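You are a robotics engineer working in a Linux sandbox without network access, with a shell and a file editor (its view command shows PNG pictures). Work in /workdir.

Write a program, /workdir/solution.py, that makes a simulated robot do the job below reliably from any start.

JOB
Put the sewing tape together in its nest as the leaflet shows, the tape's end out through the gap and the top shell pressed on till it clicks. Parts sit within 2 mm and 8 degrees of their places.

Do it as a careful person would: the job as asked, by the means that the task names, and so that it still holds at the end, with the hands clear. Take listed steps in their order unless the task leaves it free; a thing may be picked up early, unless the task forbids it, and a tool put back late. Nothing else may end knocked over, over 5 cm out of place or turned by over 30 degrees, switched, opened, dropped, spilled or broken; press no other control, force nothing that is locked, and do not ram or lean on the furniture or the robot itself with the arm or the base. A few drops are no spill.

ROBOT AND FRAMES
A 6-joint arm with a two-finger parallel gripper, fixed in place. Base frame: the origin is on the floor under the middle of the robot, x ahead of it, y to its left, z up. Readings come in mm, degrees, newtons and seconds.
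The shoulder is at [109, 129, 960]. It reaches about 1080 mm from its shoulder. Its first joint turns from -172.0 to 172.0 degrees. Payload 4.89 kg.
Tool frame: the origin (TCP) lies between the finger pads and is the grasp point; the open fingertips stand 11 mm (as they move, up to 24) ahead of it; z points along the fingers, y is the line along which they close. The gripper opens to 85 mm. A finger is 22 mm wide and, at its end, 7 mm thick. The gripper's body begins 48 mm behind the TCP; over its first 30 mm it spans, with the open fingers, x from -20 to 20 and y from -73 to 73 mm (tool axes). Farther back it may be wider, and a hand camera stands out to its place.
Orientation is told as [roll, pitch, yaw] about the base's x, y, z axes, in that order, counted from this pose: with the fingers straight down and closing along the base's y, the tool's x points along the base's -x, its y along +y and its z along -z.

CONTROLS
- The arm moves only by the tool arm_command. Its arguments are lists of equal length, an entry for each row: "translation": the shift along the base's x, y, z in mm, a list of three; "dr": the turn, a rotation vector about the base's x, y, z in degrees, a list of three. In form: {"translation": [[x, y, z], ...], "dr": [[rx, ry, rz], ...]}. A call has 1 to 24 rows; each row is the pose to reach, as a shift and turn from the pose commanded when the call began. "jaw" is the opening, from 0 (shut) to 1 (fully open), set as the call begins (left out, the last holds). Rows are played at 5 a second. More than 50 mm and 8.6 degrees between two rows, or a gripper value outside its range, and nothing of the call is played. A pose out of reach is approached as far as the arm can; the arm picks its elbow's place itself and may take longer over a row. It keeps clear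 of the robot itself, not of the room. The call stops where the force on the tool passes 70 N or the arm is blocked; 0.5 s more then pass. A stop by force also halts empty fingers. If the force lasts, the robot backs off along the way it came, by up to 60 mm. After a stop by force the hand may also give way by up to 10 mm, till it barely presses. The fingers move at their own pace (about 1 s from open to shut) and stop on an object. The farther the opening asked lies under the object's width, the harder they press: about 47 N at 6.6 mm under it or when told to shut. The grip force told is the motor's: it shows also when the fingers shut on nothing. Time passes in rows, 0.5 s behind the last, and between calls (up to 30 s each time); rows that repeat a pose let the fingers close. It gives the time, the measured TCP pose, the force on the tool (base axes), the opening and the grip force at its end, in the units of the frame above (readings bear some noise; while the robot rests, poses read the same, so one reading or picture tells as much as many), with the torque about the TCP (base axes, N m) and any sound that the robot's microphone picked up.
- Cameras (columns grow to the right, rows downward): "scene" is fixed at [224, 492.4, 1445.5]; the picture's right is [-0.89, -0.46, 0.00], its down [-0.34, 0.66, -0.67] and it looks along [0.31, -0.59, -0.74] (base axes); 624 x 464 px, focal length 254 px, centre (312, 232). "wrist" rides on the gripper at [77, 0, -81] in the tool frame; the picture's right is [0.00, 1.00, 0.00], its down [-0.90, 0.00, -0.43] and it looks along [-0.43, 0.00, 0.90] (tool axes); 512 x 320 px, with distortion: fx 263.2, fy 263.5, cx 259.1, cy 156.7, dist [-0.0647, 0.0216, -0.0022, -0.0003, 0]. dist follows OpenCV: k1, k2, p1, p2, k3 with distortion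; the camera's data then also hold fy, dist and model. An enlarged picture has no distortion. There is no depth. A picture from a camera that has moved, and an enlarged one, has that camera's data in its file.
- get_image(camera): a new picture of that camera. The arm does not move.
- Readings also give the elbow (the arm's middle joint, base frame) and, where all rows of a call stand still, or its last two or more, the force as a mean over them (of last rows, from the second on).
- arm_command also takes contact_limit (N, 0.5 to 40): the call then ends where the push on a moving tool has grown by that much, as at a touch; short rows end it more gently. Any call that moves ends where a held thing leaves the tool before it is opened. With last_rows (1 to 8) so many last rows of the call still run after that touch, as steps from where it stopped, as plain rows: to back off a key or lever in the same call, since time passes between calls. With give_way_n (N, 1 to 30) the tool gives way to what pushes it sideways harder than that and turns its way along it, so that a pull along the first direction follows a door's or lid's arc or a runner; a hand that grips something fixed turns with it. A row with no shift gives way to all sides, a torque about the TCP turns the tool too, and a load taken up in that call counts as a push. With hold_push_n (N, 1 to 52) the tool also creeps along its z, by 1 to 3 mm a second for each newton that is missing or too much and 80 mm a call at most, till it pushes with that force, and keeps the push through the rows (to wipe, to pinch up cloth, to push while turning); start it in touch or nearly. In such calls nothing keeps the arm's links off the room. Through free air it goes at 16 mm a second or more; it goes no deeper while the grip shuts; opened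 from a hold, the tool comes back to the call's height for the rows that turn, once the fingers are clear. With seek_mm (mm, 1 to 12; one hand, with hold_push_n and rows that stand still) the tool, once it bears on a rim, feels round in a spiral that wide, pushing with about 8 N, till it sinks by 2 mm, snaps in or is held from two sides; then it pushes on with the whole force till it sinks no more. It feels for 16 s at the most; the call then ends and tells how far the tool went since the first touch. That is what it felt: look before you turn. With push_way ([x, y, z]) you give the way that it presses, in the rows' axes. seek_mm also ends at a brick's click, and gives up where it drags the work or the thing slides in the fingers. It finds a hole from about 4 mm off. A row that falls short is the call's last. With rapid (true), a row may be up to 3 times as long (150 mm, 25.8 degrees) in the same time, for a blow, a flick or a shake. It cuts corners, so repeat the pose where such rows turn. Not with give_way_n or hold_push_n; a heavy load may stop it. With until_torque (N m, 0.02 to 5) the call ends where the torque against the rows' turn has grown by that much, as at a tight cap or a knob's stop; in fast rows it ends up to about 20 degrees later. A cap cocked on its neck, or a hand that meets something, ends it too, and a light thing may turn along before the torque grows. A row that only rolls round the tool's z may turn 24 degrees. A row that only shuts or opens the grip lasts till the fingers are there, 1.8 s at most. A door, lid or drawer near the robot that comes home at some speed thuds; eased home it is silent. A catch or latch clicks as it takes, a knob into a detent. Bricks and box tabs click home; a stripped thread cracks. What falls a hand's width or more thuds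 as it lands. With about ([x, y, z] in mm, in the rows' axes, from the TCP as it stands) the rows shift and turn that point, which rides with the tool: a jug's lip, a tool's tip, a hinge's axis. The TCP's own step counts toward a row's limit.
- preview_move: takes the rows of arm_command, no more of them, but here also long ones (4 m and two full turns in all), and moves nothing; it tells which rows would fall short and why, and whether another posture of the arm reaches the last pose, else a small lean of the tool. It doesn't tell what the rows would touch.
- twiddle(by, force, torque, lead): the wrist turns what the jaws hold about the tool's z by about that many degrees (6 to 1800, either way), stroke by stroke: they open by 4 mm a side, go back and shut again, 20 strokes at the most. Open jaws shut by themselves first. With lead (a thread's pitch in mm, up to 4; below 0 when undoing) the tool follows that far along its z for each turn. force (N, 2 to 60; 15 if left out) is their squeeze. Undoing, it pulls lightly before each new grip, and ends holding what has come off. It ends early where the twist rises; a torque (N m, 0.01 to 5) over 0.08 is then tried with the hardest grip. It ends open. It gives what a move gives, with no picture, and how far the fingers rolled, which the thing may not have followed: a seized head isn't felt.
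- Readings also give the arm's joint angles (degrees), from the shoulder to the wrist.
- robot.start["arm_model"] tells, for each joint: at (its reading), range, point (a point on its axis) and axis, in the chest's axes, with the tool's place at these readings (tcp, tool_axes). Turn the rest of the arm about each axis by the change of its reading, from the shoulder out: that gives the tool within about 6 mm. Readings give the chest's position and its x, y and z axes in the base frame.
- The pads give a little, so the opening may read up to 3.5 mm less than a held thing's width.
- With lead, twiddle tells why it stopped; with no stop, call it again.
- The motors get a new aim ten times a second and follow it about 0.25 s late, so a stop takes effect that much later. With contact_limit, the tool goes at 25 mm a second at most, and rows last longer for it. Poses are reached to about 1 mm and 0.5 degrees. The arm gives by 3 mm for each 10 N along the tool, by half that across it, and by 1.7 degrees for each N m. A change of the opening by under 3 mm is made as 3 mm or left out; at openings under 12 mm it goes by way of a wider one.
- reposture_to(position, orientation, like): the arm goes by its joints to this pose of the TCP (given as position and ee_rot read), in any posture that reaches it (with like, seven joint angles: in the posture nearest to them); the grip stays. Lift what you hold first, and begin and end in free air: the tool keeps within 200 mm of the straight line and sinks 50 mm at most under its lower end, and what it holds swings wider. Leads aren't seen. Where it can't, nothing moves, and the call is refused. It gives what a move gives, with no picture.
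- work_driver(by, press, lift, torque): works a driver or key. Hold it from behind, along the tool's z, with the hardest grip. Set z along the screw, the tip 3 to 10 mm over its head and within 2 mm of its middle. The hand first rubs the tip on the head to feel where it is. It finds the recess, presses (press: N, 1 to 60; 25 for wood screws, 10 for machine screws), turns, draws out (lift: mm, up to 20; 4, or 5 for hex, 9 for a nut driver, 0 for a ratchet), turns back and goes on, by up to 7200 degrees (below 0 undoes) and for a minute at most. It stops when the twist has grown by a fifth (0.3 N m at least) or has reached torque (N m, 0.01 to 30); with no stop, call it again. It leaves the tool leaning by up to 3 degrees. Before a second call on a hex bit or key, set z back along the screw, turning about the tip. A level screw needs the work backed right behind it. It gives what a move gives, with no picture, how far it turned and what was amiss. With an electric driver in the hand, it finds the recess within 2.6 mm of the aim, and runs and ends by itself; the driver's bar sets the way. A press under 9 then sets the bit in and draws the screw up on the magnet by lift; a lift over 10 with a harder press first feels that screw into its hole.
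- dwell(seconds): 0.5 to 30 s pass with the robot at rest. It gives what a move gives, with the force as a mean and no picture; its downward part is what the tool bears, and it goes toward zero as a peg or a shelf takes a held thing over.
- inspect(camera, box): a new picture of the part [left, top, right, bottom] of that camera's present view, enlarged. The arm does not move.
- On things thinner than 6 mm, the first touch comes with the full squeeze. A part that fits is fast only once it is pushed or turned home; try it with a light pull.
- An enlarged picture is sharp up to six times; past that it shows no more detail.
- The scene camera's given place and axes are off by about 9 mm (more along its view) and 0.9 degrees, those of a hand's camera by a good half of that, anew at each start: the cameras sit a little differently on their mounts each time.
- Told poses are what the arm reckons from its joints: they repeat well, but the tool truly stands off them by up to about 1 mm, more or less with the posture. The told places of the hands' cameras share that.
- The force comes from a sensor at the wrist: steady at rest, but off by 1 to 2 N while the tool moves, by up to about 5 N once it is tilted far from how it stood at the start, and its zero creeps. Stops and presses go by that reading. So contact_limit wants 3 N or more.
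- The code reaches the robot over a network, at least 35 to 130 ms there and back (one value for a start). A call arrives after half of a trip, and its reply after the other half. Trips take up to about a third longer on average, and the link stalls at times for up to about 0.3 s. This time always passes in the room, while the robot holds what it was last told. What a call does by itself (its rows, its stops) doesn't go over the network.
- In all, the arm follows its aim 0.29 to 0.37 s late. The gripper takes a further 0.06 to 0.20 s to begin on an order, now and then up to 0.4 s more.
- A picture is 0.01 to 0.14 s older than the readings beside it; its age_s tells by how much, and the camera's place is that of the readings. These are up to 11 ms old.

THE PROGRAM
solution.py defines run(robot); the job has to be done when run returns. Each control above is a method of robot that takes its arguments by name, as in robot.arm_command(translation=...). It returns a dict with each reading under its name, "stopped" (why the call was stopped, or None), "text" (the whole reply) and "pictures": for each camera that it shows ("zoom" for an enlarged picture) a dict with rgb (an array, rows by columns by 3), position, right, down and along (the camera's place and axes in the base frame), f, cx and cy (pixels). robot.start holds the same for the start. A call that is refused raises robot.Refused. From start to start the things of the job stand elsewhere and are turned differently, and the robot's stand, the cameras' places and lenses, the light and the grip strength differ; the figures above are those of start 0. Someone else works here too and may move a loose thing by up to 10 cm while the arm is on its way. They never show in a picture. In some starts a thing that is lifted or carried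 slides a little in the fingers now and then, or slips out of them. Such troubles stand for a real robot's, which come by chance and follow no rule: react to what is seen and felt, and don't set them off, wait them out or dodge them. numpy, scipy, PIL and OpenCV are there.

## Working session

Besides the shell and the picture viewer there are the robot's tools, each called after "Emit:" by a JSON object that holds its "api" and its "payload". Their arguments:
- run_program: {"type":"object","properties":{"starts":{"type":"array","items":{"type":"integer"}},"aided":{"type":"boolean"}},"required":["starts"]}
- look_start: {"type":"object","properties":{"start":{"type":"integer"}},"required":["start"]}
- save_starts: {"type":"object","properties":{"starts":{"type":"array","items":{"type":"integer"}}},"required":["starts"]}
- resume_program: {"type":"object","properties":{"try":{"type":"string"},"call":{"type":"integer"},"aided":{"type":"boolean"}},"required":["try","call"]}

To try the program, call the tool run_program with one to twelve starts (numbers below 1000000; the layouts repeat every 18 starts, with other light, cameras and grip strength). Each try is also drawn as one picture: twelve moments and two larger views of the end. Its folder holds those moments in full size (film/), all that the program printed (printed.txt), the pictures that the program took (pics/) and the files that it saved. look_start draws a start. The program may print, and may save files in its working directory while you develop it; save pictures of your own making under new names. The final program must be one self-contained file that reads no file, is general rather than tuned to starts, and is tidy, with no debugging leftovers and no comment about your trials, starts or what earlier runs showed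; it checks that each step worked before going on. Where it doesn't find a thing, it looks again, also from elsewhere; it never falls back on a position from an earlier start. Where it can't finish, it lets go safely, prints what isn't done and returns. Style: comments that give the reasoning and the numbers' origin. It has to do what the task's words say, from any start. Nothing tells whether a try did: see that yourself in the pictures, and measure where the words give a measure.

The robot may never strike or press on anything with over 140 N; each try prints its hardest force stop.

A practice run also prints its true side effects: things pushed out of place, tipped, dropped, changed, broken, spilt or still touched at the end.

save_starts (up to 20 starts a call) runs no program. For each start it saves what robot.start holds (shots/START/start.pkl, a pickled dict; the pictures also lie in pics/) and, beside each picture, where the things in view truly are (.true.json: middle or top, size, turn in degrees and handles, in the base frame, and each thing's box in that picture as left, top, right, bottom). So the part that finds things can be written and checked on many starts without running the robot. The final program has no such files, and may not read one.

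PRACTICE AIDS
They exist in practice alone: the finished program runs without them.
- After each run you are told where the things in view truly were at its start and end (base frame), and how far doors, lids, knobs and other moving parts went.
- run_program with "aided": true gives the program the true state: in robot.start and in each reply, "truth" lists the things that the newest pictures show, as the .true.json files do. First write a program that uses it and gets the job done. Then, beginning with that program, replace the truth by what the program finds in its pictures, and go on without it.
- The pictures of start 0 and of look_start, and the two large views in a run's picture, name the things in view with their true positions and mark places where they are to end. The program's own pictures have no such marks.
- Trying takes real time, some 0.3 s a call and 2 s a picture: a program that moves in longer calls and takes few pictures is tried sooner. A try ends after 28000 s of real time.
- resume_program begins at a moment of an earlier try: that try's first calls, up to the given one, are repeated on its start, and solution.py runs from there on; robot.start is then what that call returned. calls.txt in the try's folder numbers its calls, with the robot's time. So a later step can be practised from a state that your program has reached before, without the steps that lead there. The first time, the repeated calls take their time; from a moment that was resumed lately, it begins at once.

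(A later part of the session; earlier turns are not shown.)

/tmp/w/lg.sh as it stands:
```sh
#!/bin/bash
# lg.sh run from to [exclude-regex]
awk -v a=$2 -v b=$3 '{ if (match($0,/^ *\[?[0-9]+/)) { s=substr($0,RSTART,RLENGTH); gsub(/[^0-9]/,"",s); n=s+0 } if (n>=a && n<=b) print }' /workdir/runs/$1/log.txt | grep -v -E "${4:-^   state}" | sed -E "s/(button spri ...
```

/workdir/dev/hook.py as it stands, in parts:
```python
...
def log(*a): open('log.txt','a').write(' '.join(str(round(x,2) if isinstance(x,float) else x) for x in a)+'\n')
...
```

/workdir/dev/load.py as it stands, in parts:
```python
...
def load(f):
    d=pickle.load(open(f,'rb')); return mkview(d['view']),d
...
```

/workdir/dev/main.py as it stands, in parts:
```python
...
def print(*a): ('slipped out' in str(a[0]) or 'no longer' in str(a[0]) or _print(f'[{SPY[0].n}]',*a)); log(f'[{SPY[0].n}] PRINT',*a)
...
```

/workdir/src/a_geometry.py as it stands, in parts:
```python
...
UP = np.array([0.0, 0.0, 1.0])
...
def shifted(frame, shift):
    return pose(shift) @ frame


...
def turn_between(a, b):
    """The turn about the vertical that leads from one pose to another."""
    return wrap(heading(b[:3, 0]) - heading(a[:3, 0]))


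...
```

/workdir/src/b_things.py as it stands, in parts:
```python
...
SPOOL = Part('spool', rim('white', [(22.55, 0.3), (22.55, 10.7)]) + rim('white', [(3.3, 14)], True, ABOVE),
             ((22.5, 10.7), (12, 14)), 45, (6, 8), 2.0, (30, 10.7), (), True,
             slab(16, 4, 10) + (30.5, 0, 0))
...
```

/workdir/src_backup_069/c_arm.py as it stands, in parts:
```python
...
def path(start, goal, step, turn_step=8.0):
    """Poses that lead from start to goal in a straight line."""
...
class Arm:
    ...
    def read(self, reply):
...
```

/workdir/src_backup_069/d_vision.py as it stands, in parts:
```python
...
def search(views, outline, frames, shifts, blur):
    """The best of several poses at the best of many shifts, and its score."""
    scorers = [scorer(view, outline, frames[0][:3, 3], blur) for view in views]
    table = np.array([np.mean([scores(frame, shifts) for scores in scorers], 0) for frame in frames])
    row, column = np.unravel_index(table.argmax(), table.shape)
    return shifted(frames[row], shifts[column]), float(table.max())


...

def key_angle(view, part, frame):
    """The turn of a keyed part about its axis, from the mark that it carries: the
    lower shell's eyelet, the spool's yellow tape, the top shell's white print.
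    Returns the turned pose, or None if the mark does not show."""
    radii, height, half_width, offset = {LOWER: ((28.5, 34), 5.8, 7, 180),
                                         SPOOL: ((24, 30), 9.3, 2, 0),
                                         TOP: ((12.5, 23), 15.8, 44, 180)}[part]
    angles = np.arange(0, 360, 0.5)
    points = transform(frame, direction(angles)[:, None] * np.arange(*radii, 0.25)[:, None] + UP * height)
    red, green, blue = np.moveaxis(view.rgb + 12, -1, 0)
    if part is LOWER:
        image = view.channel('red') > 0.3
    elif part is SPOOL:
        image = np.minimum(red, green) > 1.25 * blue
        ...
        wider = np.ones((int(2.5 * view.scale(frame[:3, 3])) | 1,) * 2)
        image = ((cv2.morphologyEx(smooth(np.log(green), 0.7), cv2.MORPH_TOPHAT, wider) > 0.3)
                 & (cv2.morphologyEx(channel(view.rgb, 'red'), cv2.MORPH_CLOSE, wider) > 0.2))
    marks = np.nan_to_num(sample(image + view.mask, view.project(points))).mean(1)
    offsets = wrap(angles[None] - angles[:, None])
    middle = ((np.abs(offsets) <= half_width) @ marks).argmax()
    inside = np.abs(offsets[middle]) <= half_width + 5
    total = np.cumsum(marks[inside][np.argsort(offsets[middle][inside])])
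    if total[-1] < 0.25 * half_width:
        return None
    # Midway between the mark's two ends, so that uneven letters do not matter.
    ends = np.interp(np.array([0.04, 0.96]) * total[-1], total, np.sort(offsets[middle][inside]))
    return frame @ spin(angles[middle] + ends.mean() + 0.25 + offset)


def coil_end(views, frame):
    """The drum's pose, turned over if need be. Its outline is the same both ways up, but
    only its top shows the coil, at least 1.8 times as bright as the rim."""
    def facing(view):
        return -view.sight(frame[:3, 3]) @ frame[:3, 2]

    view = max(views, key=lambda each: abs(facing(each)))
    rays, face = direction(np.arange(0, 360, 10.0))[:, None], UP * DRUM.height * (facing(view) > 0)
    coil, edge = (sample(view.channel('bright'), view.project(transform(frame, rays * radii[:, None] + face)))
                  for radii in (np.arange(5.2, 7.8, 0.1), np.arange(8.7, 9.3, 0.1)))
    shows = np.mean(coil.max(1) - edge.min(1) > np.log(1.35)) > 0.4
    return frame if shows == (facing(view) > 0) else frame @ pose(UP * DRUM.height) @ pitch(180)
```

```bash
cd /workdir && python3 dev/sum.py 082_start123; grep -n -E "spool|DROP|top shell" runs/082_start123/log.txt | grep -E "true|DROP" | sed -E "s/\('\| true',/T/" | cut -c1-170 | tail -40
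```

```text
082_start123 SURVEY cf0.82 dz0.44 
  97  shell: [99 the lower shell slipped out of the fingers] cf0.82 dz0.46 
  111  shell: hold0.85 hold0.81 st0.97 in proud0.16 cf0.92 dz-0.1 
  139 g drum: [141 the spring drum slipped out of the fingers] cf1.00 dz0.04 <157 set_aside> cf0.89 dz0.16 <197 set_aside> cf0.96 dz0.2 
  227 g drum: hold0.98 hold0.98 st0.90 st0.90 in proud0.01 cf0.98 dz0.39 
  257 spool: hold0.94 hold0.91 st0.93 st0.76 in proud0.23 cf0.70 dz0.0 
  285 e ring: [287 the brake ring slipped out of the fingers] cf0.84 dz0.04 
  300 e ring: hold0.95 hold0.94 st0.89 st0.68 in proud-0.11 cf0.53 dz0.11 
  328 spring: [330 the button spring slipped out of the fingers] cf0.64 dz0.1 
  343 spring: hold0.76 hold0.76 st0.89 st0.70 in proud-0.15 cf0.68 dz-0.13 
  368 button: hold0.84 hold0.82 st0.94 in proud-0.05 cf0.78 dz0.21 
  400  shell: [402 the top shell slipped out of the fingers] SURVEY cf0.89 dz1.33 
  441  shell: hold0.61 hold0.83 st0.90 st0.81 in proud0.19 click proud-1.11 [473 The sewing tape is put together and its top shell is pressed]
33:[65] #5 rec1 top shell [438.47 274.24 734.55] yaw 0.0 slant 0.0 match 0.50 T [439.0, 274.0, 738.0], [730.0, 746.0], 3.0, 0)
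34:[65] #6 rec1 top shell [438.52 274.17 729.12] yaw 0.0 slant 0.2 match 1.00 T [439.0, 274.0, 738.0], [730.0, 746.0], 3.0, 0)
47:[76] #12 rec1 spool [547.94 164.31 733.87] yaw -0.0 slant 0.2 match 0.49 T [555.0, 168.0, 737.0], [730.0, 744.0], 122.0, 0)
48:[76] #13 rec1 spool [547.85 164.1  729.8 ] yaw -0.0 slant 0.3 match 0.93 T [555.0, 168.0, 737.0], [730.0, 744.0], 122.0, 0)
82:[98] DROP lower shell [669.12 143.31 755.82]
152:[140] DROP spring drum [634.88 228.53 770.78]
243:[204] #57 rec1 top shell [438.94 273.98 729.3 ] yaw -85.6 slant 0.1 match 0.99 T [439.0, 274.0, 738.0], [730.0, 746.0], 3.0, 0)
244:[204] #58 rec1 top shell [438.93 273.96 729.34] yaw 0.0 slant 0.2 match 1.00 T [439.0, 274.0, 738.0], [730.0, 746.0], 3.0, 0)
247:[207] #59 rec1 spool [548.06 164.22 729.87] yaw 32.4 slant 0.1 match 0.92 T [555.0, 168.0, 737.0], [730.0, 744.0], 122.0, 0)
248:[207] #60 rec1 spool [548.07 164.23 729.63] yaw 0.0 slant 0.1 match 0.93 T [555.0, 168.0, 737.0], [730.0, 744.0], 122.0, 0)
310:[248] #77 rec1 spool [548.13 163.82 729.69] yaw 32.3 slant 0.1 match 0.95 T [555.0, 168.0, 737.0], [730.0, 744.0], 122.0, 0)
311:[248] #78 rec1 spool [548.13 163.84 729.72] yaw 0.0 slant 0.1 match 0.92 T [555.0, 168.0, 737.0], [730.0, 744.0], 122.0, 0)
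316:[252] #79 confirm spool [548.03 163.86 729.23] yaw 32.8 slant 0.0 match 0.93 T [555.0, 168.0, 737.0], [730.0, 744.0], 122.0, 0)
317:[252] #80 confirm spool [547.98 163.92 729.28] yaw 32.8 slant 0.7 match 0.98 T [555.0, 168.0, 737.0], [730.0, 744.0], 122.0, 0)
329:[260] #81 see_hold spool [682.87 228.49 770.62] yaw -90.5 slant 0.3 match 0.94 T [683.0, 220.0, 778.0], [770.0, 785.0], -1.0, 1)
330:[260] #82 see_hold spool [682.79 228.57 770.74] yaw -90.5 slant 0.4 match 0.91 T [683.0, 220.0, 778.0], [770.0, 785.0], -1.0, 1)
344:[270] #85 rec1 spool [659.99 270.   745.58] yaw -90.5 slant 0.3 match 0.97 T [660.0, 262.0, 751.0], [744.0, 758.0], -1.0, 0)
345:[270] #86 rec1 spool [659.98 269.99 745.48] yaw -0.0 slant 0.3 match 0.97 T [660.0, 262.0, 751.0], [744.0, 758.0], -1.0, 0)
373:[286] DROP brake ring [753.14 252.43 771.39]
404:[305] #98 see_stack spool [659.69 270.22 743.53] yaw -90.4 slant 1.6 match 0.68 T [660.0, 262.0, 751.0], [744.0, 758.0], -1.0, 0)
445:[329] DROP button spring [770.67 138.51 757.19]
540:[388] #122 rec1 top shell [438.35 273.7  728.81] yaw -86.4 slant 0.1 match 0.99 T [439.0, 274.0, 738.0], [730.0, 746.0], 3.0, 0)
541:[388] #123 rec1 top shell [438.38 273.7  728.89] yaw 0.0 slant 0.2 match 0.99 T [439.0, 274.0, 738.0], [730.0, 746.0], 3.0, 0)
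547:[395] #124 confirm top shell [438.38 273.69 728.86] yaw -87.0 slant 0.0 match 0.44 T [439.0, 274.0, 738.0], [730.0, 746.0], 3.0, 0)
548:[395] #125 confirm top shell [438.48 273.36 729.32] yaw -87.0 slant 0.7 match 0.78 T [439.0, 274.0, 738.0], [730.0, 746.0], 3.0, 0)
559:[401] DROP top shell [580.36 292.42 776.59]
566:[405] #126 rec1 top shell [581.36 295.62 730.33] yaw -0.0 slant 0.0 match 0.02 T [549.0, 291.0, 738.0], [730.0, 746.0], 0.0, 0)
567:[405] #127 rec1 top shell [582.03 288.12 737.59] yaw 0.0 slant 0.0 match 0.03 T [549.0, 291.0, 738.0], [730.0, 746.0], 0.0, 0)
568:[405] #128 rec48 top shell [574.57 310.53 726.51] yaw 104.9 slant 9.7 match 0.04 T [549.0, 291.0, 738.0], [730.0, 746.0], 0.0, 0)
574:[429] #129 rec1 top shell [548.05 290.55 734.52] yaw 0.0 slant 0.0 match 0.48 T [549.0, 291.0, 738.0], [730.0, 746.0], 0.0, 0)
575:[429] #130 rec1 top shell [548.07 290.45 728.57] yaw 0.0 slant 0.1 match 0.98 T [549.0, 291.0, 738.0], [730.0, 746.0], 0.0, 0)
581:[436] #131 confirm top shell [548.1  290.52 728.84] yaw -89.2 slant 0.0 match 0.65 T [549.0, 291.0, 738.0], [730.0, 746.0], 0.0, 0)
582:[436] #132 confirm top shell [548.33 290.54 729.45] yaw -89.2 slant 0.8 match 0.89 T [549.0, 291.0, 738.0], [730.0, 746.0], 0.0, 0)
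594:[444] #133 see_hold top shell [624.62 300.57 775.8 ] yaw -90.5 slant 0.3 match 0.61 T [624.0, 302.0, 783.0], [775.0, 791.0], -1.0, 0)
595:[444] #134 see_hold top shell [623.62 301.39 774.64] yaw -90.5 slant 0.6 match 0.83 T [624.0, 302.0, 783.0], [775.0, 791.0], -1.0, 0)
```

```bash
cd /workdir && /tmp/w/lg.sh 082_start123 428 480; cat runs/082_start123/printed.txt | tail -30 | cut -c1-250
```

```text
[429] #129 rec1 top shell [548.05 290.55 734.52] yaw 0.0 slant 0.0 match 0.48 T [549.0, 291.0, 738.0], [730.0, 746.0], 0.0, 0)
[429] #130 rec1 top shell [548.07 290.45 728.57] yaw 0.0 slant 0.1 match 0.98 T [549.0, 291.0, 738.0], [730.0, 746.0], 0.0, 0)
430 rows=7  -> [601.8, 274.6, 806.7] [0.3, 11.5, 172.6] F=[-0.6, -0.5, 0.0] gap=58.0 g=0.0  
[432] > pick top shell
433 rows=4 {'jaw': 0.706} -> [601.8, 274.7, 806.7] [0.3, 11.6, 172.6] F=[-0.8, -0.8, 0.0] gap=61.2 g=0.0  
434 rows=8  -> [547.9, 290.6, 785.9] [0.0, -0.1, 140.7] F=[-0.1, -0.4, 0.7] gap=61.2 g=0.1  
[434] > confirm top shell
[436] #131 confirm top shell [548.1  290.52 728.84] yaw -89.2 slant 0.0 match 0.65 T [549.0, 291.0, 738.0], [730.0, 746.0], 0.0, 0)
[436] #132 confirm top shell [548.33 290.54 729.45] yaw -89.2 slant 0.8 match 0.89 T [549.0, 291.0, 738.0], [730.0, 746.0], 0.0, 0)
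[436] < confirm True
437 rows=2  -> [548.5, 290.6, 768.3] [0.0, -0.1, 140.8] F=[-0.7, -0.9, 0.5] gap=61.2 g=0.1  
[437] > reach_down top shell
438 rows=17 {cl: 3.5} -> [548.3, 290.5, 749.4] [0.0, 0.0, 140.7] F=[-1.3, -0.4, 3.8] gap=56.3 g=0.2 stop 16: touch 
439 rows=4  -> [548.0, 290.3, 754.1] [0.0, 0.0, 140.7] F=[-0.4, -1.1, 0.5] gap=60.0 g=0.0  
[439] < reach_down 1.33
440 rows=4 {'jaw': 0.588} -> [548.0, 290.3, 754.2] [0.0, 0.0, 140.7] F=[-0.2, -0.7, 0.4] gap=53.9 g=17.6  
441 rows=6 {cl: 15} -> [547.8, 290.1, 768.4] [0.0, 0.0, 140.7] F=[-0.7, -0.5, -0.4] gap=53.9 g=17.9  
[441] > insert top shell
442 rows=10  -> [623.5, 301.5, 799.3] [-0.1, 0.3, 139.4] F=[-1.0, -0.7, 0.1] gap=53.9 g=17.3  
[442] > see_hold
[444] #133 see_hold top shell [624.62 300.57 775.8 ] yaw -90.5 slant 0.3 match 0.61 T [624.0, 302.0, 783.0], [775.0, 791.0], -1.0, 0)
[444] #134 see_hold top shell [623.62 301.39 774.64] yaw -90.5 slant 0.6 match 0.83 T [624.0, 302.0, 783.0], [775.0, 791.0], -1.0, 0)
[444] > see_stack
[446] #135 see_stack lower shell [659.75 269.88 741.48] yaw -90.4 slant 0.0 match 0.90 T [660.0, 274.0, 752.0], [742.0, 763.0], 2.0, 0)
[446] #136 see_stack  [659.87 270.24 759.52] yaw -90.4 slant 1.6 match 0.81 T [660.0, 270.0, 765.0], [760.0, 769.0], -161.0, 0)
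447 rows=5  -> [658.6, 271.2, 798.6] [-0.1, 0.2, 139.4] F=[-0.6, -1.0, 0.2] gap=53.9 g=17.9  
[447] > sink
448 rows=24 {cl: 3.5} -> [658.5, 270.9, 775.4] [-0.1, 0.3, 139.4] F=[-0.1, -1.4, 1.1] gap=53.9 g=17.6  
449 rows=3 {cl: 3.5} -> [659.1, 270.4, 774.1] [-0.1, 0.2, 139.4] F=[0.1, -1.5, 1.5] gap=53.9 g=17.3 stop 3: touchy 
[449] < sink True
450 rows=4 {'jaw': 0.676} -> [659.0, 271.5, 774.2] [0.1, 0.0, 139.4] F=[-0.7, -0.7, -0.1] gap=57.1 g=0.2  
451 rows=9  -> [658.5, 271.5, 802.0] [0.1, 0.0, 139.4] F=[-0.3, -0.1, 0.1] gap=57.1 g=0.1  
[451] > find top shell
452 rows=5  -> [614.4, 304.7, 821.8] [0.0, 11.4, 139.5] F=[0.4, -0.7, -0.1] gap=57.1 g=0.2  
[454] #137 rec1  [658.87 270.16 749.1 ] yaw -90.5 slant 0.0 match 0.92 
[454] #138 rec1  [658.89 270.16 748.29] yaw -0.0 slant 0.0 match 0.99 
[454] > feel_seated top shell
[454] > feel_height
455 rows=2  -> [614.4, 304.7, 821.8] [0.0, 11.4, 139.4] F=[-0.1, -0.9, 0.0] gap=57.1 g=0.1  
456 rows=6 {'jaw': 0.318} -> [614.5, 304.7, 821.8] [0.0, 11.4, 139.4] F=[-0.4, -1.1, 0.0] gap=27.3 g=0.0  
457 rows=5  -> [659.7, 269.7, 809.9] [-0.1, -0.1, 139.4] F=[-0.7, -0.6, -0.3] gap=27.3 g=0.1  
458 rows=22 {cl: 3.5} -> [659.8, 269.4, 789.5] [-0.1, -0.1, 139.4] F=[0.0, -0.7, 1.4] gap=27.3 g=0.1 stop 13: touch 
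[458] < feel_height 765.66
[458] < feel_seated 0.19
[458] > close
[458] > press
459 rows=4  -> [660.0, 269.4, 789.3] [-0.2, 0.0, 139.4] F=[0.0, -0.9, 4.5] gap=27.3 g=0.0  
460 rows=4  -> [660.6, 269.7, 789.1] [-0.2, 0.0, 139.4] F=[-0.7, -0.9, 9.0] gap=27.3 g=0.2  
461 rows=4  -> [660.7, 269.7, 788.9] [-0.3, 0.0, 139.4] F=[-0.2, -0.9, 13.2] gap=27.3 g=0.2  
462 rows=4  -> [661.0, 269.7, 788.8] [-0.3, 0.1, 139.4] F=[-0.7, -1.0, 17.5] gap=27.5 g=1.2  
463 rows=4  -> [661.4, 269.7, 788.6] [-0.3, 0.1, 139.4] F=[-1.3, -1.3, 19.8] gap=28.1 g=1.9  
464 rows=4  -> [661.3, 269.9, 788.7] [-0.3, 0.1, 139.4] F=[-1.2, -1.6, 23.9] gap=25.2 g=7.3  
465 rows=4  -> [661.9, 270.0, 788.6] [-0.4, 0.2, 139.3] F=[-1.3, -1.7, 29.6] gap=25.2 g=6.8  
466 rows=4  -> [661.5, 270.0, 787.9] [-0.3, 0.1, 139.4] F=[-3.4, -2.7, 32.2] gap=25.2 g=7.0  snap
467 rows=8  -> [659.8, 269.6, 795.4] [-0.1, -0.1, 139.3] F=[-0.6, -0.1, 0.4] gap=27.3 g=0.1 stop 7: the held thing left the tool; th 
468 rows=2  -> [659.5, 269.7, 797.6] [0.0, -0.1, 139.3] F=[-0.6, -0.9, -0.2] gap=27.3 g=0.1  
[468] < press True
[468] > find top shell
469 rows=5  -> [612.9, 305.7, 819.8] [-0.1, 11.7, 139.3] F=[0.4, -0.8, -0.2] gap=27.3 g=0.1  
[471] #139 rec1  [659.1  269.39 747.37] yaw -92.0 slant 0.0 match 0.97 
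[471] #140 rec1  [659.11 269.4  747.2 ] yaw -0.0 slant 0.0 match 0.97 
[471] > feel_seated top shell
[471] > feel_height
472 rows=5  -> [659.6, 269.7, 810.2] [-0.2, -0.1, 139.3] F=[-0.2, -0.4, 0.9] gap=27.3 g=0.2  
473 rows=22 {cl: 3.5} -> [659.3, 270.0, 788.2] [-0.1, 0.0, 139.4] F=[-0.2, -0.7, 1.5] gap=27.3 g=0.0 stop 14: touch 
[473] < feel_height 764.36
[473] < feel_seated -1.11
[473] PRINT The sewing tape is put together and its top shell is pressed home.
474 rows=6  -> [659.7, 270.1, 913.0] [-0.2, 0.0, 139.3] F=[-0.4, -0.8, 0.7] gap=27.3 g=0.1  
[474] PRINT cpu 137
[473] The sewing tape is put together and its top shell is pressed home.
[474] cpu 137
```

```bash
cd /workdir && ls runs/082_start123 | grep -v -E "^(n[0-9]+|state_[0-9]+)\.pkl" | head; ls runs/082_start123/film | head -20; ls runs | tail -5; ls runs | wc -l; df -h . | tail -1
```

```text
calls.txt
film
film.png
log.txt
pics
printed.txt
solution.py
sv.pkl
00_0s.png
01_22s.png
02_70s.png
03_105s.png
04_138s.png
05_194s.png
06_272s.png
07_343s.png
08_428s.png
09_534s.png
10_737s.png
11_854s.png
082_start135
082_start136
082_start137
082_start138
082_start148
248
/dev/vda        252G   25G   57G  30% /
```

```bash
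cd /workdir && cat /tmp/w/show.py | head -40; N=520 python3 /tmp/w/show.py '082_start123:133' '082_start123:134' '082_start123:137!' '082_start123:139!'
```

```text
exec(open('/workdir/dev/load.py').read())
# show.py run:n run:n ...   (append ! to omit the overlay)
ims=[]
for a in sys.argv[1:]:
    r,n=a.split(':'); draw=not n.endswith('!'); n=int(n.rstrip('!'))
    v,d=load(glob.glob(f'/workdir/runs/*{r}/n{n:03d}.pkl')[-1] if not r[0].isdigit() else f'/workdir/runs/{r}/n{n:03d}.pkl'); p=PARTS.get(d['part'],TOP)
    v.rgb=v.rgb*np.where(np.isnan(v.mask),.6,1)[...,None]*min(2.2,230/np.percentile(v.rgb,99.5))
    ims.append(label(crop(v,p,d["frame"],int(__import__("os").environ.get("N",300)),draw=draw and d['part'] is not None,h=max(p.span/2,float(__import__("os").environ.get("H",15)))),f"{a[-8:]} {d['tag']} {d['share']:.2f}"))
save('/workdir/pics/v1.png',tile(ims,min(len(ims),int(__import__("os").environ.get("C",4)))))
```

View /workdir/pics/v1.png

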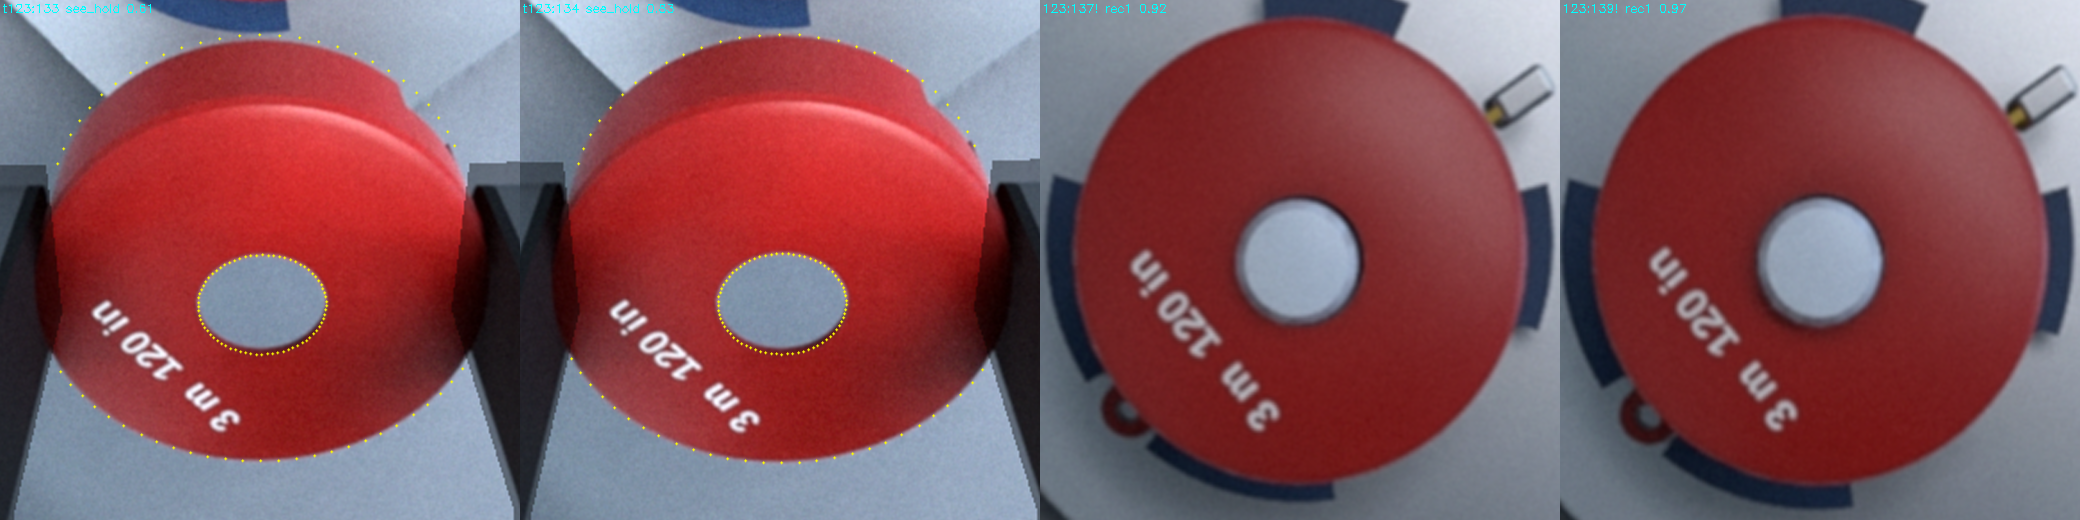

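```bash
cd /workdir && cat dev/load.py | head -40; cat > /tmp/w/tape.py <<'EOF'
exec(open('/workdir/dev/load.py').read())
import re,os
src=open('/workdir/src/d_vision.py').read()
i=src.index('def key_angle'); j=src.index('def coil_end')
exec(src[i:j].replace('(24, 30), 9.3','(24, 32), 9.3').replace('if total[-1] <','TT[0]=total[-1]\n    if total[-1] <'))
TT=[0]; out=[]
for d in sorted(glob.glob('/workdir/runs/0[3-9]*')):
    if not os.path.exists(d+'/log.txt') or not os.path.exists(d+'/sv.pkl'): continue
    L=open(d+'/log.txt').read().split('\n')
    k=[i for i,l in enumerate(L) if '> press' in l]
    if not k: continue
    def num(ls): 
        for l in ls:
            m=re.search(r'#(\d+) rec',l)
            if m: return int(m.group(1))
    nest=pickle.load(open(d+'/sv.pkl','rb'))['nest']; row=[]
    for n in (num(L[:k[0]][::-1]),num(L[k[0]:])):
        if n is None: continue
        v,dd=load(f'{d}/n{n:03d}.pkl')
        seat=shifted(nest,UP*2); seat[:2,3]=dd['frame'][:2,3]
        f=key_angle(v,SPOOL,seat)
        row.append('None' if f is None else '%.1f(%.1f)'%(turn_between(seat,f),TT[0]))
    out.append(d.split('/')[-1].replace('_start','/')+' '+' '.join(row))
print('; '.join(out))
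EOF
python3 /tmp/w/tape.py
```

```text
import pickle,glob,sys,numpy as np,cv2
src=''.join(open(f).read() for f in sorted(glob.glob('/workdir/src/[a-z]_*.py')))
exec(compile(src,'src','exec'),globals())
np.set_printoptions(precision=2,suppress=True,linewidth=200)
PARTS={p.name:p for p in STEPS}
def mkview(d,margin=0.7):
    v=View.__new__(View); v.__dict__.update(d); v.rgb=v.rgb.astype('f4')
    if 'mask' not in d:
        v.mask=np.zeros(v.rgb.shape[:2],'f4')
        for c in list(transform(v.tool,box_corners(hand_boxes(v.gap)[:6]+np.array([[-margin],[margin]]))))+d.get('hidden',[]): v.hide(c)
    v.mask=v.mask.astype('f4')
    return v
def load(f):
    d=pickle.load(open(f,'rb')); return mkview(d['view']),d
def overlay(v,outline,frame,img=None,k=2,gain=1.0):
    im=(v.rgb*gain if img is None else np.repeat(((img-np.nanpercentile(img,1))/(np.nanpercentile(img,99)-np.nanpercentile(img,1))*255)[...,None],3,2)).clip(0,255).astype('u1')
    im=cv2.resize(im,None,fx=k,fy=k,interpolation=cv2.INTER_CUBIC)
    if outline is not None:
        pts,_=visible_edge(v,outline,frame); P=transform(frame,pts)
        for u in v.project(P[v.shows(P)]): cv2.circle(im,tuple(np.round(u*k+(k-1)/2).astype(int)),1,(255,255,0),-1)
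    return im
def crop(v,part,F,n=200,h=None,draw=True):
    h=(h or part.span/2)*v.scale(F[:3,3]); k=n/(2*h); u=v.project(part.middle(F))
    im=overlay(v,part.outline if draw else None,F,k=k)
    return cv2.getRectSubPix(im,(n,n),tuple(map(float,u*k)))
def tile(ims,cols):
    ims=list(ims)
    while len(ims)%cols: ims.append(ims[0]*0)
    return np.vstack([np.hstack(ims[i:i+cols]) for i in range(0,len(ims),cols)])
def label(im,t): im=np.ascontiguousarray(im); cv2.putText(im,t,(2,12),0,.4,(0,255,255),1); return im
def save(name,im): cv2.imwrite(name,im[...,::-1])
def survey(s):
    d=pickle.load(open(glob.glob(f'/workdir/runs/03[12]_start{s}/sv.pkl')[0],'rb')); return [mkview(x,7) for x in d['views']],d['T']
import json
TN={'lower shell':'lower tape shell','spring drum':'spring drum','spool':'tape spool','brake ring':'brake ring','button spring':'button spring','rewind button':'rewind button','top shell':'top tape shell'}
def truth(s):
    s%=18; T={}
    for f in glob.glob(f'/workdir/runs/00[56]_start{s}/truth.pkl'):
        d=pickle.load(open(f,'rb'))
        for k in d:
037/1 0.5(2.5) 1.3(2.4); 037/11 -0.6(2.0) -0.1(2.3); 037/14 0.1(2.6) 0.8(2.4); 037/6 -0.8(2.4) -0.6(3.0); 039/0 -1.1(0.8) -0.3(0.8); 039/11 0.4(1.9) 0.7(2.1); 039/2 -1.2(1.4) -0.1(2.1); 039/4 -4.1(1.7) -3.6(2.1); 039/6 -1.4(2.7) -0.4(2.3); 043/13 -1.8(2.1) -1.6(2.5); 043/7 -1.2(1.9) -1.0(2.1); 044/10 1.6(2.0) 2.7(1.9); 044/12 -1.4(1.8) 0.4(2.2); 044/3 1.6(2.2) 1.1(1.9); 044/5 1.7(2.2) 1.9(1.9); 044/8 1.8(1.5) 1.8(2.5); 044/9 -1.4(1.8) -1.2(2.1); 052/1 0.5(1.6) 0.9(2.6); 052/13 None 2.0(2.0); 052/14 1.0(1.7) 1.7(2.2); 052/15 -2.9(2.0) -1.9(2.2); 052/16 1.1(1.9) 1.6(1.8); 052/17 -1.4(1.9) -1.0(1.9); 052/20 0.2(1.5) 1.2(1.8); 052/7 0.9(1.9) 1.6(2.0); 055/49 -0.5(0.7) 0.3(2.1); 055/52 None 0.6(1.4); 057/22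 None 0.5(3.0); 057/33 -3.9(13.8) -0.2(2.9); 057/46 0.2(11.9) 0.3(2.2); 057/52 None -3.8(1.5); 060/69 None -2.9(2.2); 060/70 -0.7(1.9) -0.2(2.3); 060/71 0.6(3.1) 1.8(2.8); 060/72 -0.6(1.5) -0.3(1.7); 060/73 -0.4(2.1) -0.2(2.2); 060/74 2.2(2.0) 2.2(2.4); 060/75 3.6(1.3) 3.4(2.0); 060/76 -0.9(1.7) -0.6(1.6); 060/77 -2.4(2.2) -2.2(2.5); 060/79 -0.4(2.0) -0.1(2.0); 060/81 1.2(1.3) 3.1(2.0); 060/85 0.2(2.3) 0.3(2.3); 068/104 0.7(1.3) 0.0(2.3); 068/105 -2.1(1.6) -0.6(2.0); 068/106 -0.4(2.1) 0.1(2.2); 068/107 -0.7(2.3) 0.3(2.3); 068/109 0.5(1.6) 0.8(2.2); 068/110 1.0(0.8) 1.5(1.6); 068/111 -0.3(1.9) -0.2(1.8); 068/112 -2.6(2.2) -2.2(1.9); 068/113 3.0(2.2) 2.8(2.4); 068/114 -0.7(2.3) -0.1(1.8); 068/116 -0.6(2.0) -0.7(2.1); 069/118 -2.4(1.8) -1.6(2.4); 069/119 -1.7(1.6) -1.6(1.9); 069/120 2.8(2.0) 2.7(2.2); 069/126 0.1(1.6) 1.1(2.3); 069/128 -0.5(1.9) 0.2(2.6); 069/131 -0.9(1.7) -0.4(1.8); 069/134 -0.9(1.9) -0.3(1.9); 082/122 -0.5(1.8) -0.8(2.4); 082/123 -4.4(1.4) -5.4(2.0); 082/124 -0.3(2.3) 0.1(2.3); 082/127 -2.6(2.1) -1.9(1.5); 082/129 -0.9(1.7) -0.0(2.2); 082/133 1.0(2.4) 1.6(2.2); 082/135 -0.4(1.3) -0.8(2.1); 082/136 1.0(2.8) 1.7(2.5); 082/137 None 4.6(1.9); 082/138 -2.7(2.5) -2.0(2.7); 082/148 -0.4(1.2) -0.3(2.2)
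```

```bash
cd /workdir && cp -r src src_backup_082 && cat /tmp/w/sub.py; cat dev/t_resume.py; cat dev/t_drop.py; cat dev/t_far2.py; grep -l "turn_spool" runs/0[5-9]*/log.txt 2>/dev/null | head; /tmp/w/lg.sh 082_start135 470 530 "rows=|state" | cut -c1-130 | head -70
```

```text
def sub(p,old,new):
    s=open(p).read(); assert s.count(old)==1,(p,s.count(old),old); open(p,'w').write(s.replace(old,new))


# ======== development: resume from the logged state that matches the start ========
import glob
def run(robot):
    best=None
    for f in open('/workdir/dev/resume_list.txt').read().split():
        d=pickle.load(open('/workdir/runs/'+f,'rb')); e=np.linalg.norm(d['aim'][:3,3]-robot.start['position'])
        if best is None or e<best[0]: best=(e,f)
    job=load_state(robot,'/workdir/runs/'+best[1],Job); print('from',best)
    n0=len(job.bench.seated); job.rounds=0
    try:
        job.persist(lambda: job.advance() or len(job.bench.seated)>n0,10,'x'); print('done')
    except GiveUp as e: print('GIVEUP',e)
    job.withdraw()


# ======== development: drop parts at random points of the carry ========
_rng=np.random.default_rng(); _dropped=set(); _travel=Job.travel
def travel(self,goal):
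    import sys
    if self.held and sys._getframe(1).f_code.co_name=='insert' and self.held not in _dropped:
        _dropped.add(self.held)
        if _rng.random()<0.75:
            play=self.arm.play
            def cut(poses,**k):
                self.arm.play=play
                n=int(len(poses)*_rng.random()**1.3)
                if n: play(poses[:n],**k)
                log(f'[{SPY[0].n}] DROP {self.held.name}',(self.arm.tool@self.hold)[:3,3])
                self.arm.grip(self.held.width+4)
            self.arm.play=cut
    return _travel(self,goal)
Job.travel=travel


# ======== development: first put parts at the edge of the reach ========
_rng2=np.random.default_rng(); _persist=Job.persist
def persist(self,step,tries,what):
    b=self.bench
    if what=='fitting the parts' and b.nest[0,3]>790:
        for part in (DRUM,BUTTON,SPRING,(LOWER,SPOOL,TOP)[_rng2.integers(3)]):
            try:
                first=self.find(part)
                if slant(b.places[part])>UPRIGHT: continue
                obs=b.surface(without=part)[:,:2]
                for _ in range(60):
                    d=_rng2.uniform(840,900) if part.wide else _rng2.uniform(915,975); y=_rng2.uniform(20,380)
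                    p=np.array([109+np.sqrt(d*d-(y-129)**2),y,b.height])
                    if p[0]<b.nest[0,3]+270 and np.linalg.norm(obs-p[:2],axis=1).min()>part.span/2+20:
                        goals=all_round(pose(p),30)
                        if self.plan_grasp(part,goals) is not None:
                            self.pick(part,first,goals); self.put_down(goals); log(f'[{SPY[0].n}] PRINT put',part.name,p); break
            except Trouble as e:
                log(f'[{SPY[0].n}] PRINT setup',e)
                if self.held: self.set_aside()
        _dropped.update(STEPS)
    return _persist(self,step,min(tries,45),what)
Job.persist=persist
[470] > find 
[473] #143 rec1  [759.36 220.51 755.65] yaw -0.0 slant 0.2 match 0.84 T [760.0, 220.0, 757.0], [755.0, 759.0], 149.0, 0)
[473] #144 rec1  [759.37 220.5  755.96] yaw -0.0 slant 0.2 match 0.80 T [760.0, 220.0, 757.0], [755.0, 759.0], 149.0, 0)
[473] > feel_seated 
[473] > feel_height
[477] < feel_height 759.23
[477] < feel_seated 0.0
[477] > find 
[480] #145 rec1  [515.98 223.49 731.59] yaw 60.0 slant 0.0 match 1.00 T [517.0, 224.0, 733.0], [730.0, 737.0], -71.0, 0)
[480] #146 rec1  [515.98 223.49 731.92] yaw 60.0 slant 0.0 match 1.00 T [517.0, 224.0, 733.0], [730.0, 737.0], -71.0, 0)
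[480] > pick 
[482] > confirm 
[484] #147 confirm  [515.97 223.53 730.29] yaw 180.0 slant 0.0 match 0.54 T [517.0, 224.0, 733.0], [730.0, 737.0], -71.0, 0)
[484] #148 confirm  [516.03 223.71 730.19] yaw 180.0 slant 0.8 match 0.69 T [517.0, 224.0, 733.0], [730.0, 737.0], -71.0, 0)
[484] < confirm True
[485] > reach_down 
[487] < reach_down -0.12
[489] > insert 
[490] DROP  [689.86 236.37 771.2 ]
[491] ! insert: the  slipped out of the fingers
[491] PRINT the  slipped out of the fingers; trying again
[491] > find 
[494] #149 rec1  [689.54 236.49 730.94] yaw -120.0 slant 0.1 match 1.00 T [690.0, 236.0, 733.0], [730.0, 737.0], -47.0, 0)
[494] #150 rec1  [689.55 236.47 731.43] yaw 0.0 slant 0.1 match 1.00 T [690.0, 236.0, 733.0], [730.0, 737.0], -47.0, 0)
[494] > pick 
[496] > confirm 
[498] #151 confirm  [689.57 236.49 731.4 ] yaw 60.0 slant 0.0 match 0.51 T [690.0, 236.0, 733.0], [730.0, 737.0], -47.0, 0)
[498] #152 confirm  [689.55 236.54 731.44] yaw 60.0 slant 3.1 match 0.62 T [690.0, 236.0, 733.0], [730.0, 737.0], -47.0, 0)
[498] < confirm True
[498] ! pick: there is no room to grip the 
[498] PRINT there is no room to grip the ; trying again
[498] > find 
[501] #153 rec1  [689.78 236.23 730.92] yaw -120.0 slant 0.1 match 1.00 T [690.0, 236.0, 733.0], [730.0, 737.0], -47.0, 0)
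[501] #154 rec1  [689.79 236.21 730.72] yaw 0.0 slant 0.0 match 1.00 T [690.0, 236.0, 733.0], [730.0, 737.0], -47.0, 0)
[501] > pick 
[503] > confirm 
[505] #155 confirm  [689.8  236.25 730.91] yaw 60.0 slant 0.0 match 0.38 T [690.0, 236.0, 733.0], [730.0, 737.0], -47.0, 0)
[505] #156 confirm  [689.74 236.45 730.86] yaw 60.0 slant 2.2 match 0.63 T [690.0, 236.0, 733.0], [730.0, 737.0], -47.0, 0)
[505] < confirm True
[505] ! pick: there is no room to grip the 
[505] PRINT there is no room to grip the ; trying again
[505] > find top shell
[508] #157 rec1 top shell [653.27 235.24 729.5 ] yaw -97.4 slant 0.2 match 1.00 T [654.0, 236.0, 738.0], [730.0, 746.0], -7.0, 0)
[508] #158 rec1 top shell [653.26 235.24 729.45] yaw -0.0 slant 0.3 match 0.99 T [654.0, 236.0, 738.0], [730.0, 746.0], -7.0, 0)
[508] > find 
[511] #159 rec1  [671.44 307.86 730.16] yaw -0.6 slant 0.1 match 0.97 T [672.0, 308.0, 735.0], [730.0, 739.0], 33.0, 0)
[511] #160 rec1  [671.44 307.86 730.27] yaw -0.0 slant 0.1 match 0.94 T [672.0, 308.0, 735.0], [730.0, 739.0], 33.0, 0)
[511] > find 
[514] #161 rec1  [689.86 236.29 730.93] yaw -60.0 slant 0.0 match 1.00 T [690.0, 236.0, 733.0], [730.0, 737.0], -47.0, 0)
[514] #162 rec1  [689.86 236.29 730.94] yaw -60.0 slant 0.0 match 1.00 T [690.0, 236.0, 733.0], [730.0, 737.0], -47.0, 0)
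[514] > pick 
[516] > confirm 
[518] #163 confirm  [689.86 236.32 730.45] yaw -60.0 slant 0.0 match 0.50 T [690.0, 236.0, 733.0], [730.0, 737.0], -47.0, 0)
[518] #164 confirm  [689.76 236.4  730.4 ] yaw -60.0 slant 2.0 match 0.70 T [690.0, 236.0, 733.0], [730.0, 737.0], -47.0, 0)
[518] < confirm True
[518] ! pick: there is no room to grip the 
[518] PRINT there is no room to grip the ; trying again
[518] > find 
[521] #165 rec1  [689.8  235.9  730.92] yaw -180.0 slant 0.0 match 1.00 T [690.0, 236.0, 733.0], [730.0, 737.0], -47.0, 0)
[521] #166 rec1  [689.82 235.88 730.69] yaw 60.0 slant 0.0 match 1.00 T [690.0, 236.0, 733.0], [730.0, 737.0], -47.0, 0)
[521] > pick 
[524] > confirm 
[526] #167 confirm  [689.81 235.89 731.93] yaw 120.0 slant 0.0 match 0.20 T [690.0, 236.0, 733.0], [730.0, 737.0], -47.0, 0)
[526] #168 confirm  [689.83 235.8  732.03] yaw 120.0 slant 0.3 match 0.22 T [690.0, 236.0, 733.0], [730.0, 737.0], -47.0, 0)
[526] ! confirm: the  is no longer where it was
[526] ! pick: the  is no longer where it was
[526] PRINT the  is no longer where it was; trying again
[526] > find 
[529] #169 rec1  [689.49 236.56 730.7 ] yaw 180.0 slant 0.0 match 1.00 T [690.0, 236.0, 733.0], [730.0, 737.0], -47.0, 0)
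[529] #170 rec1  [689.49 236.56 730.93] yaw 180.0 slant 0.0 match 1.00 T [690.0, 236.0, 733.0], [730.0, 737.0], -47.0, 0)
```

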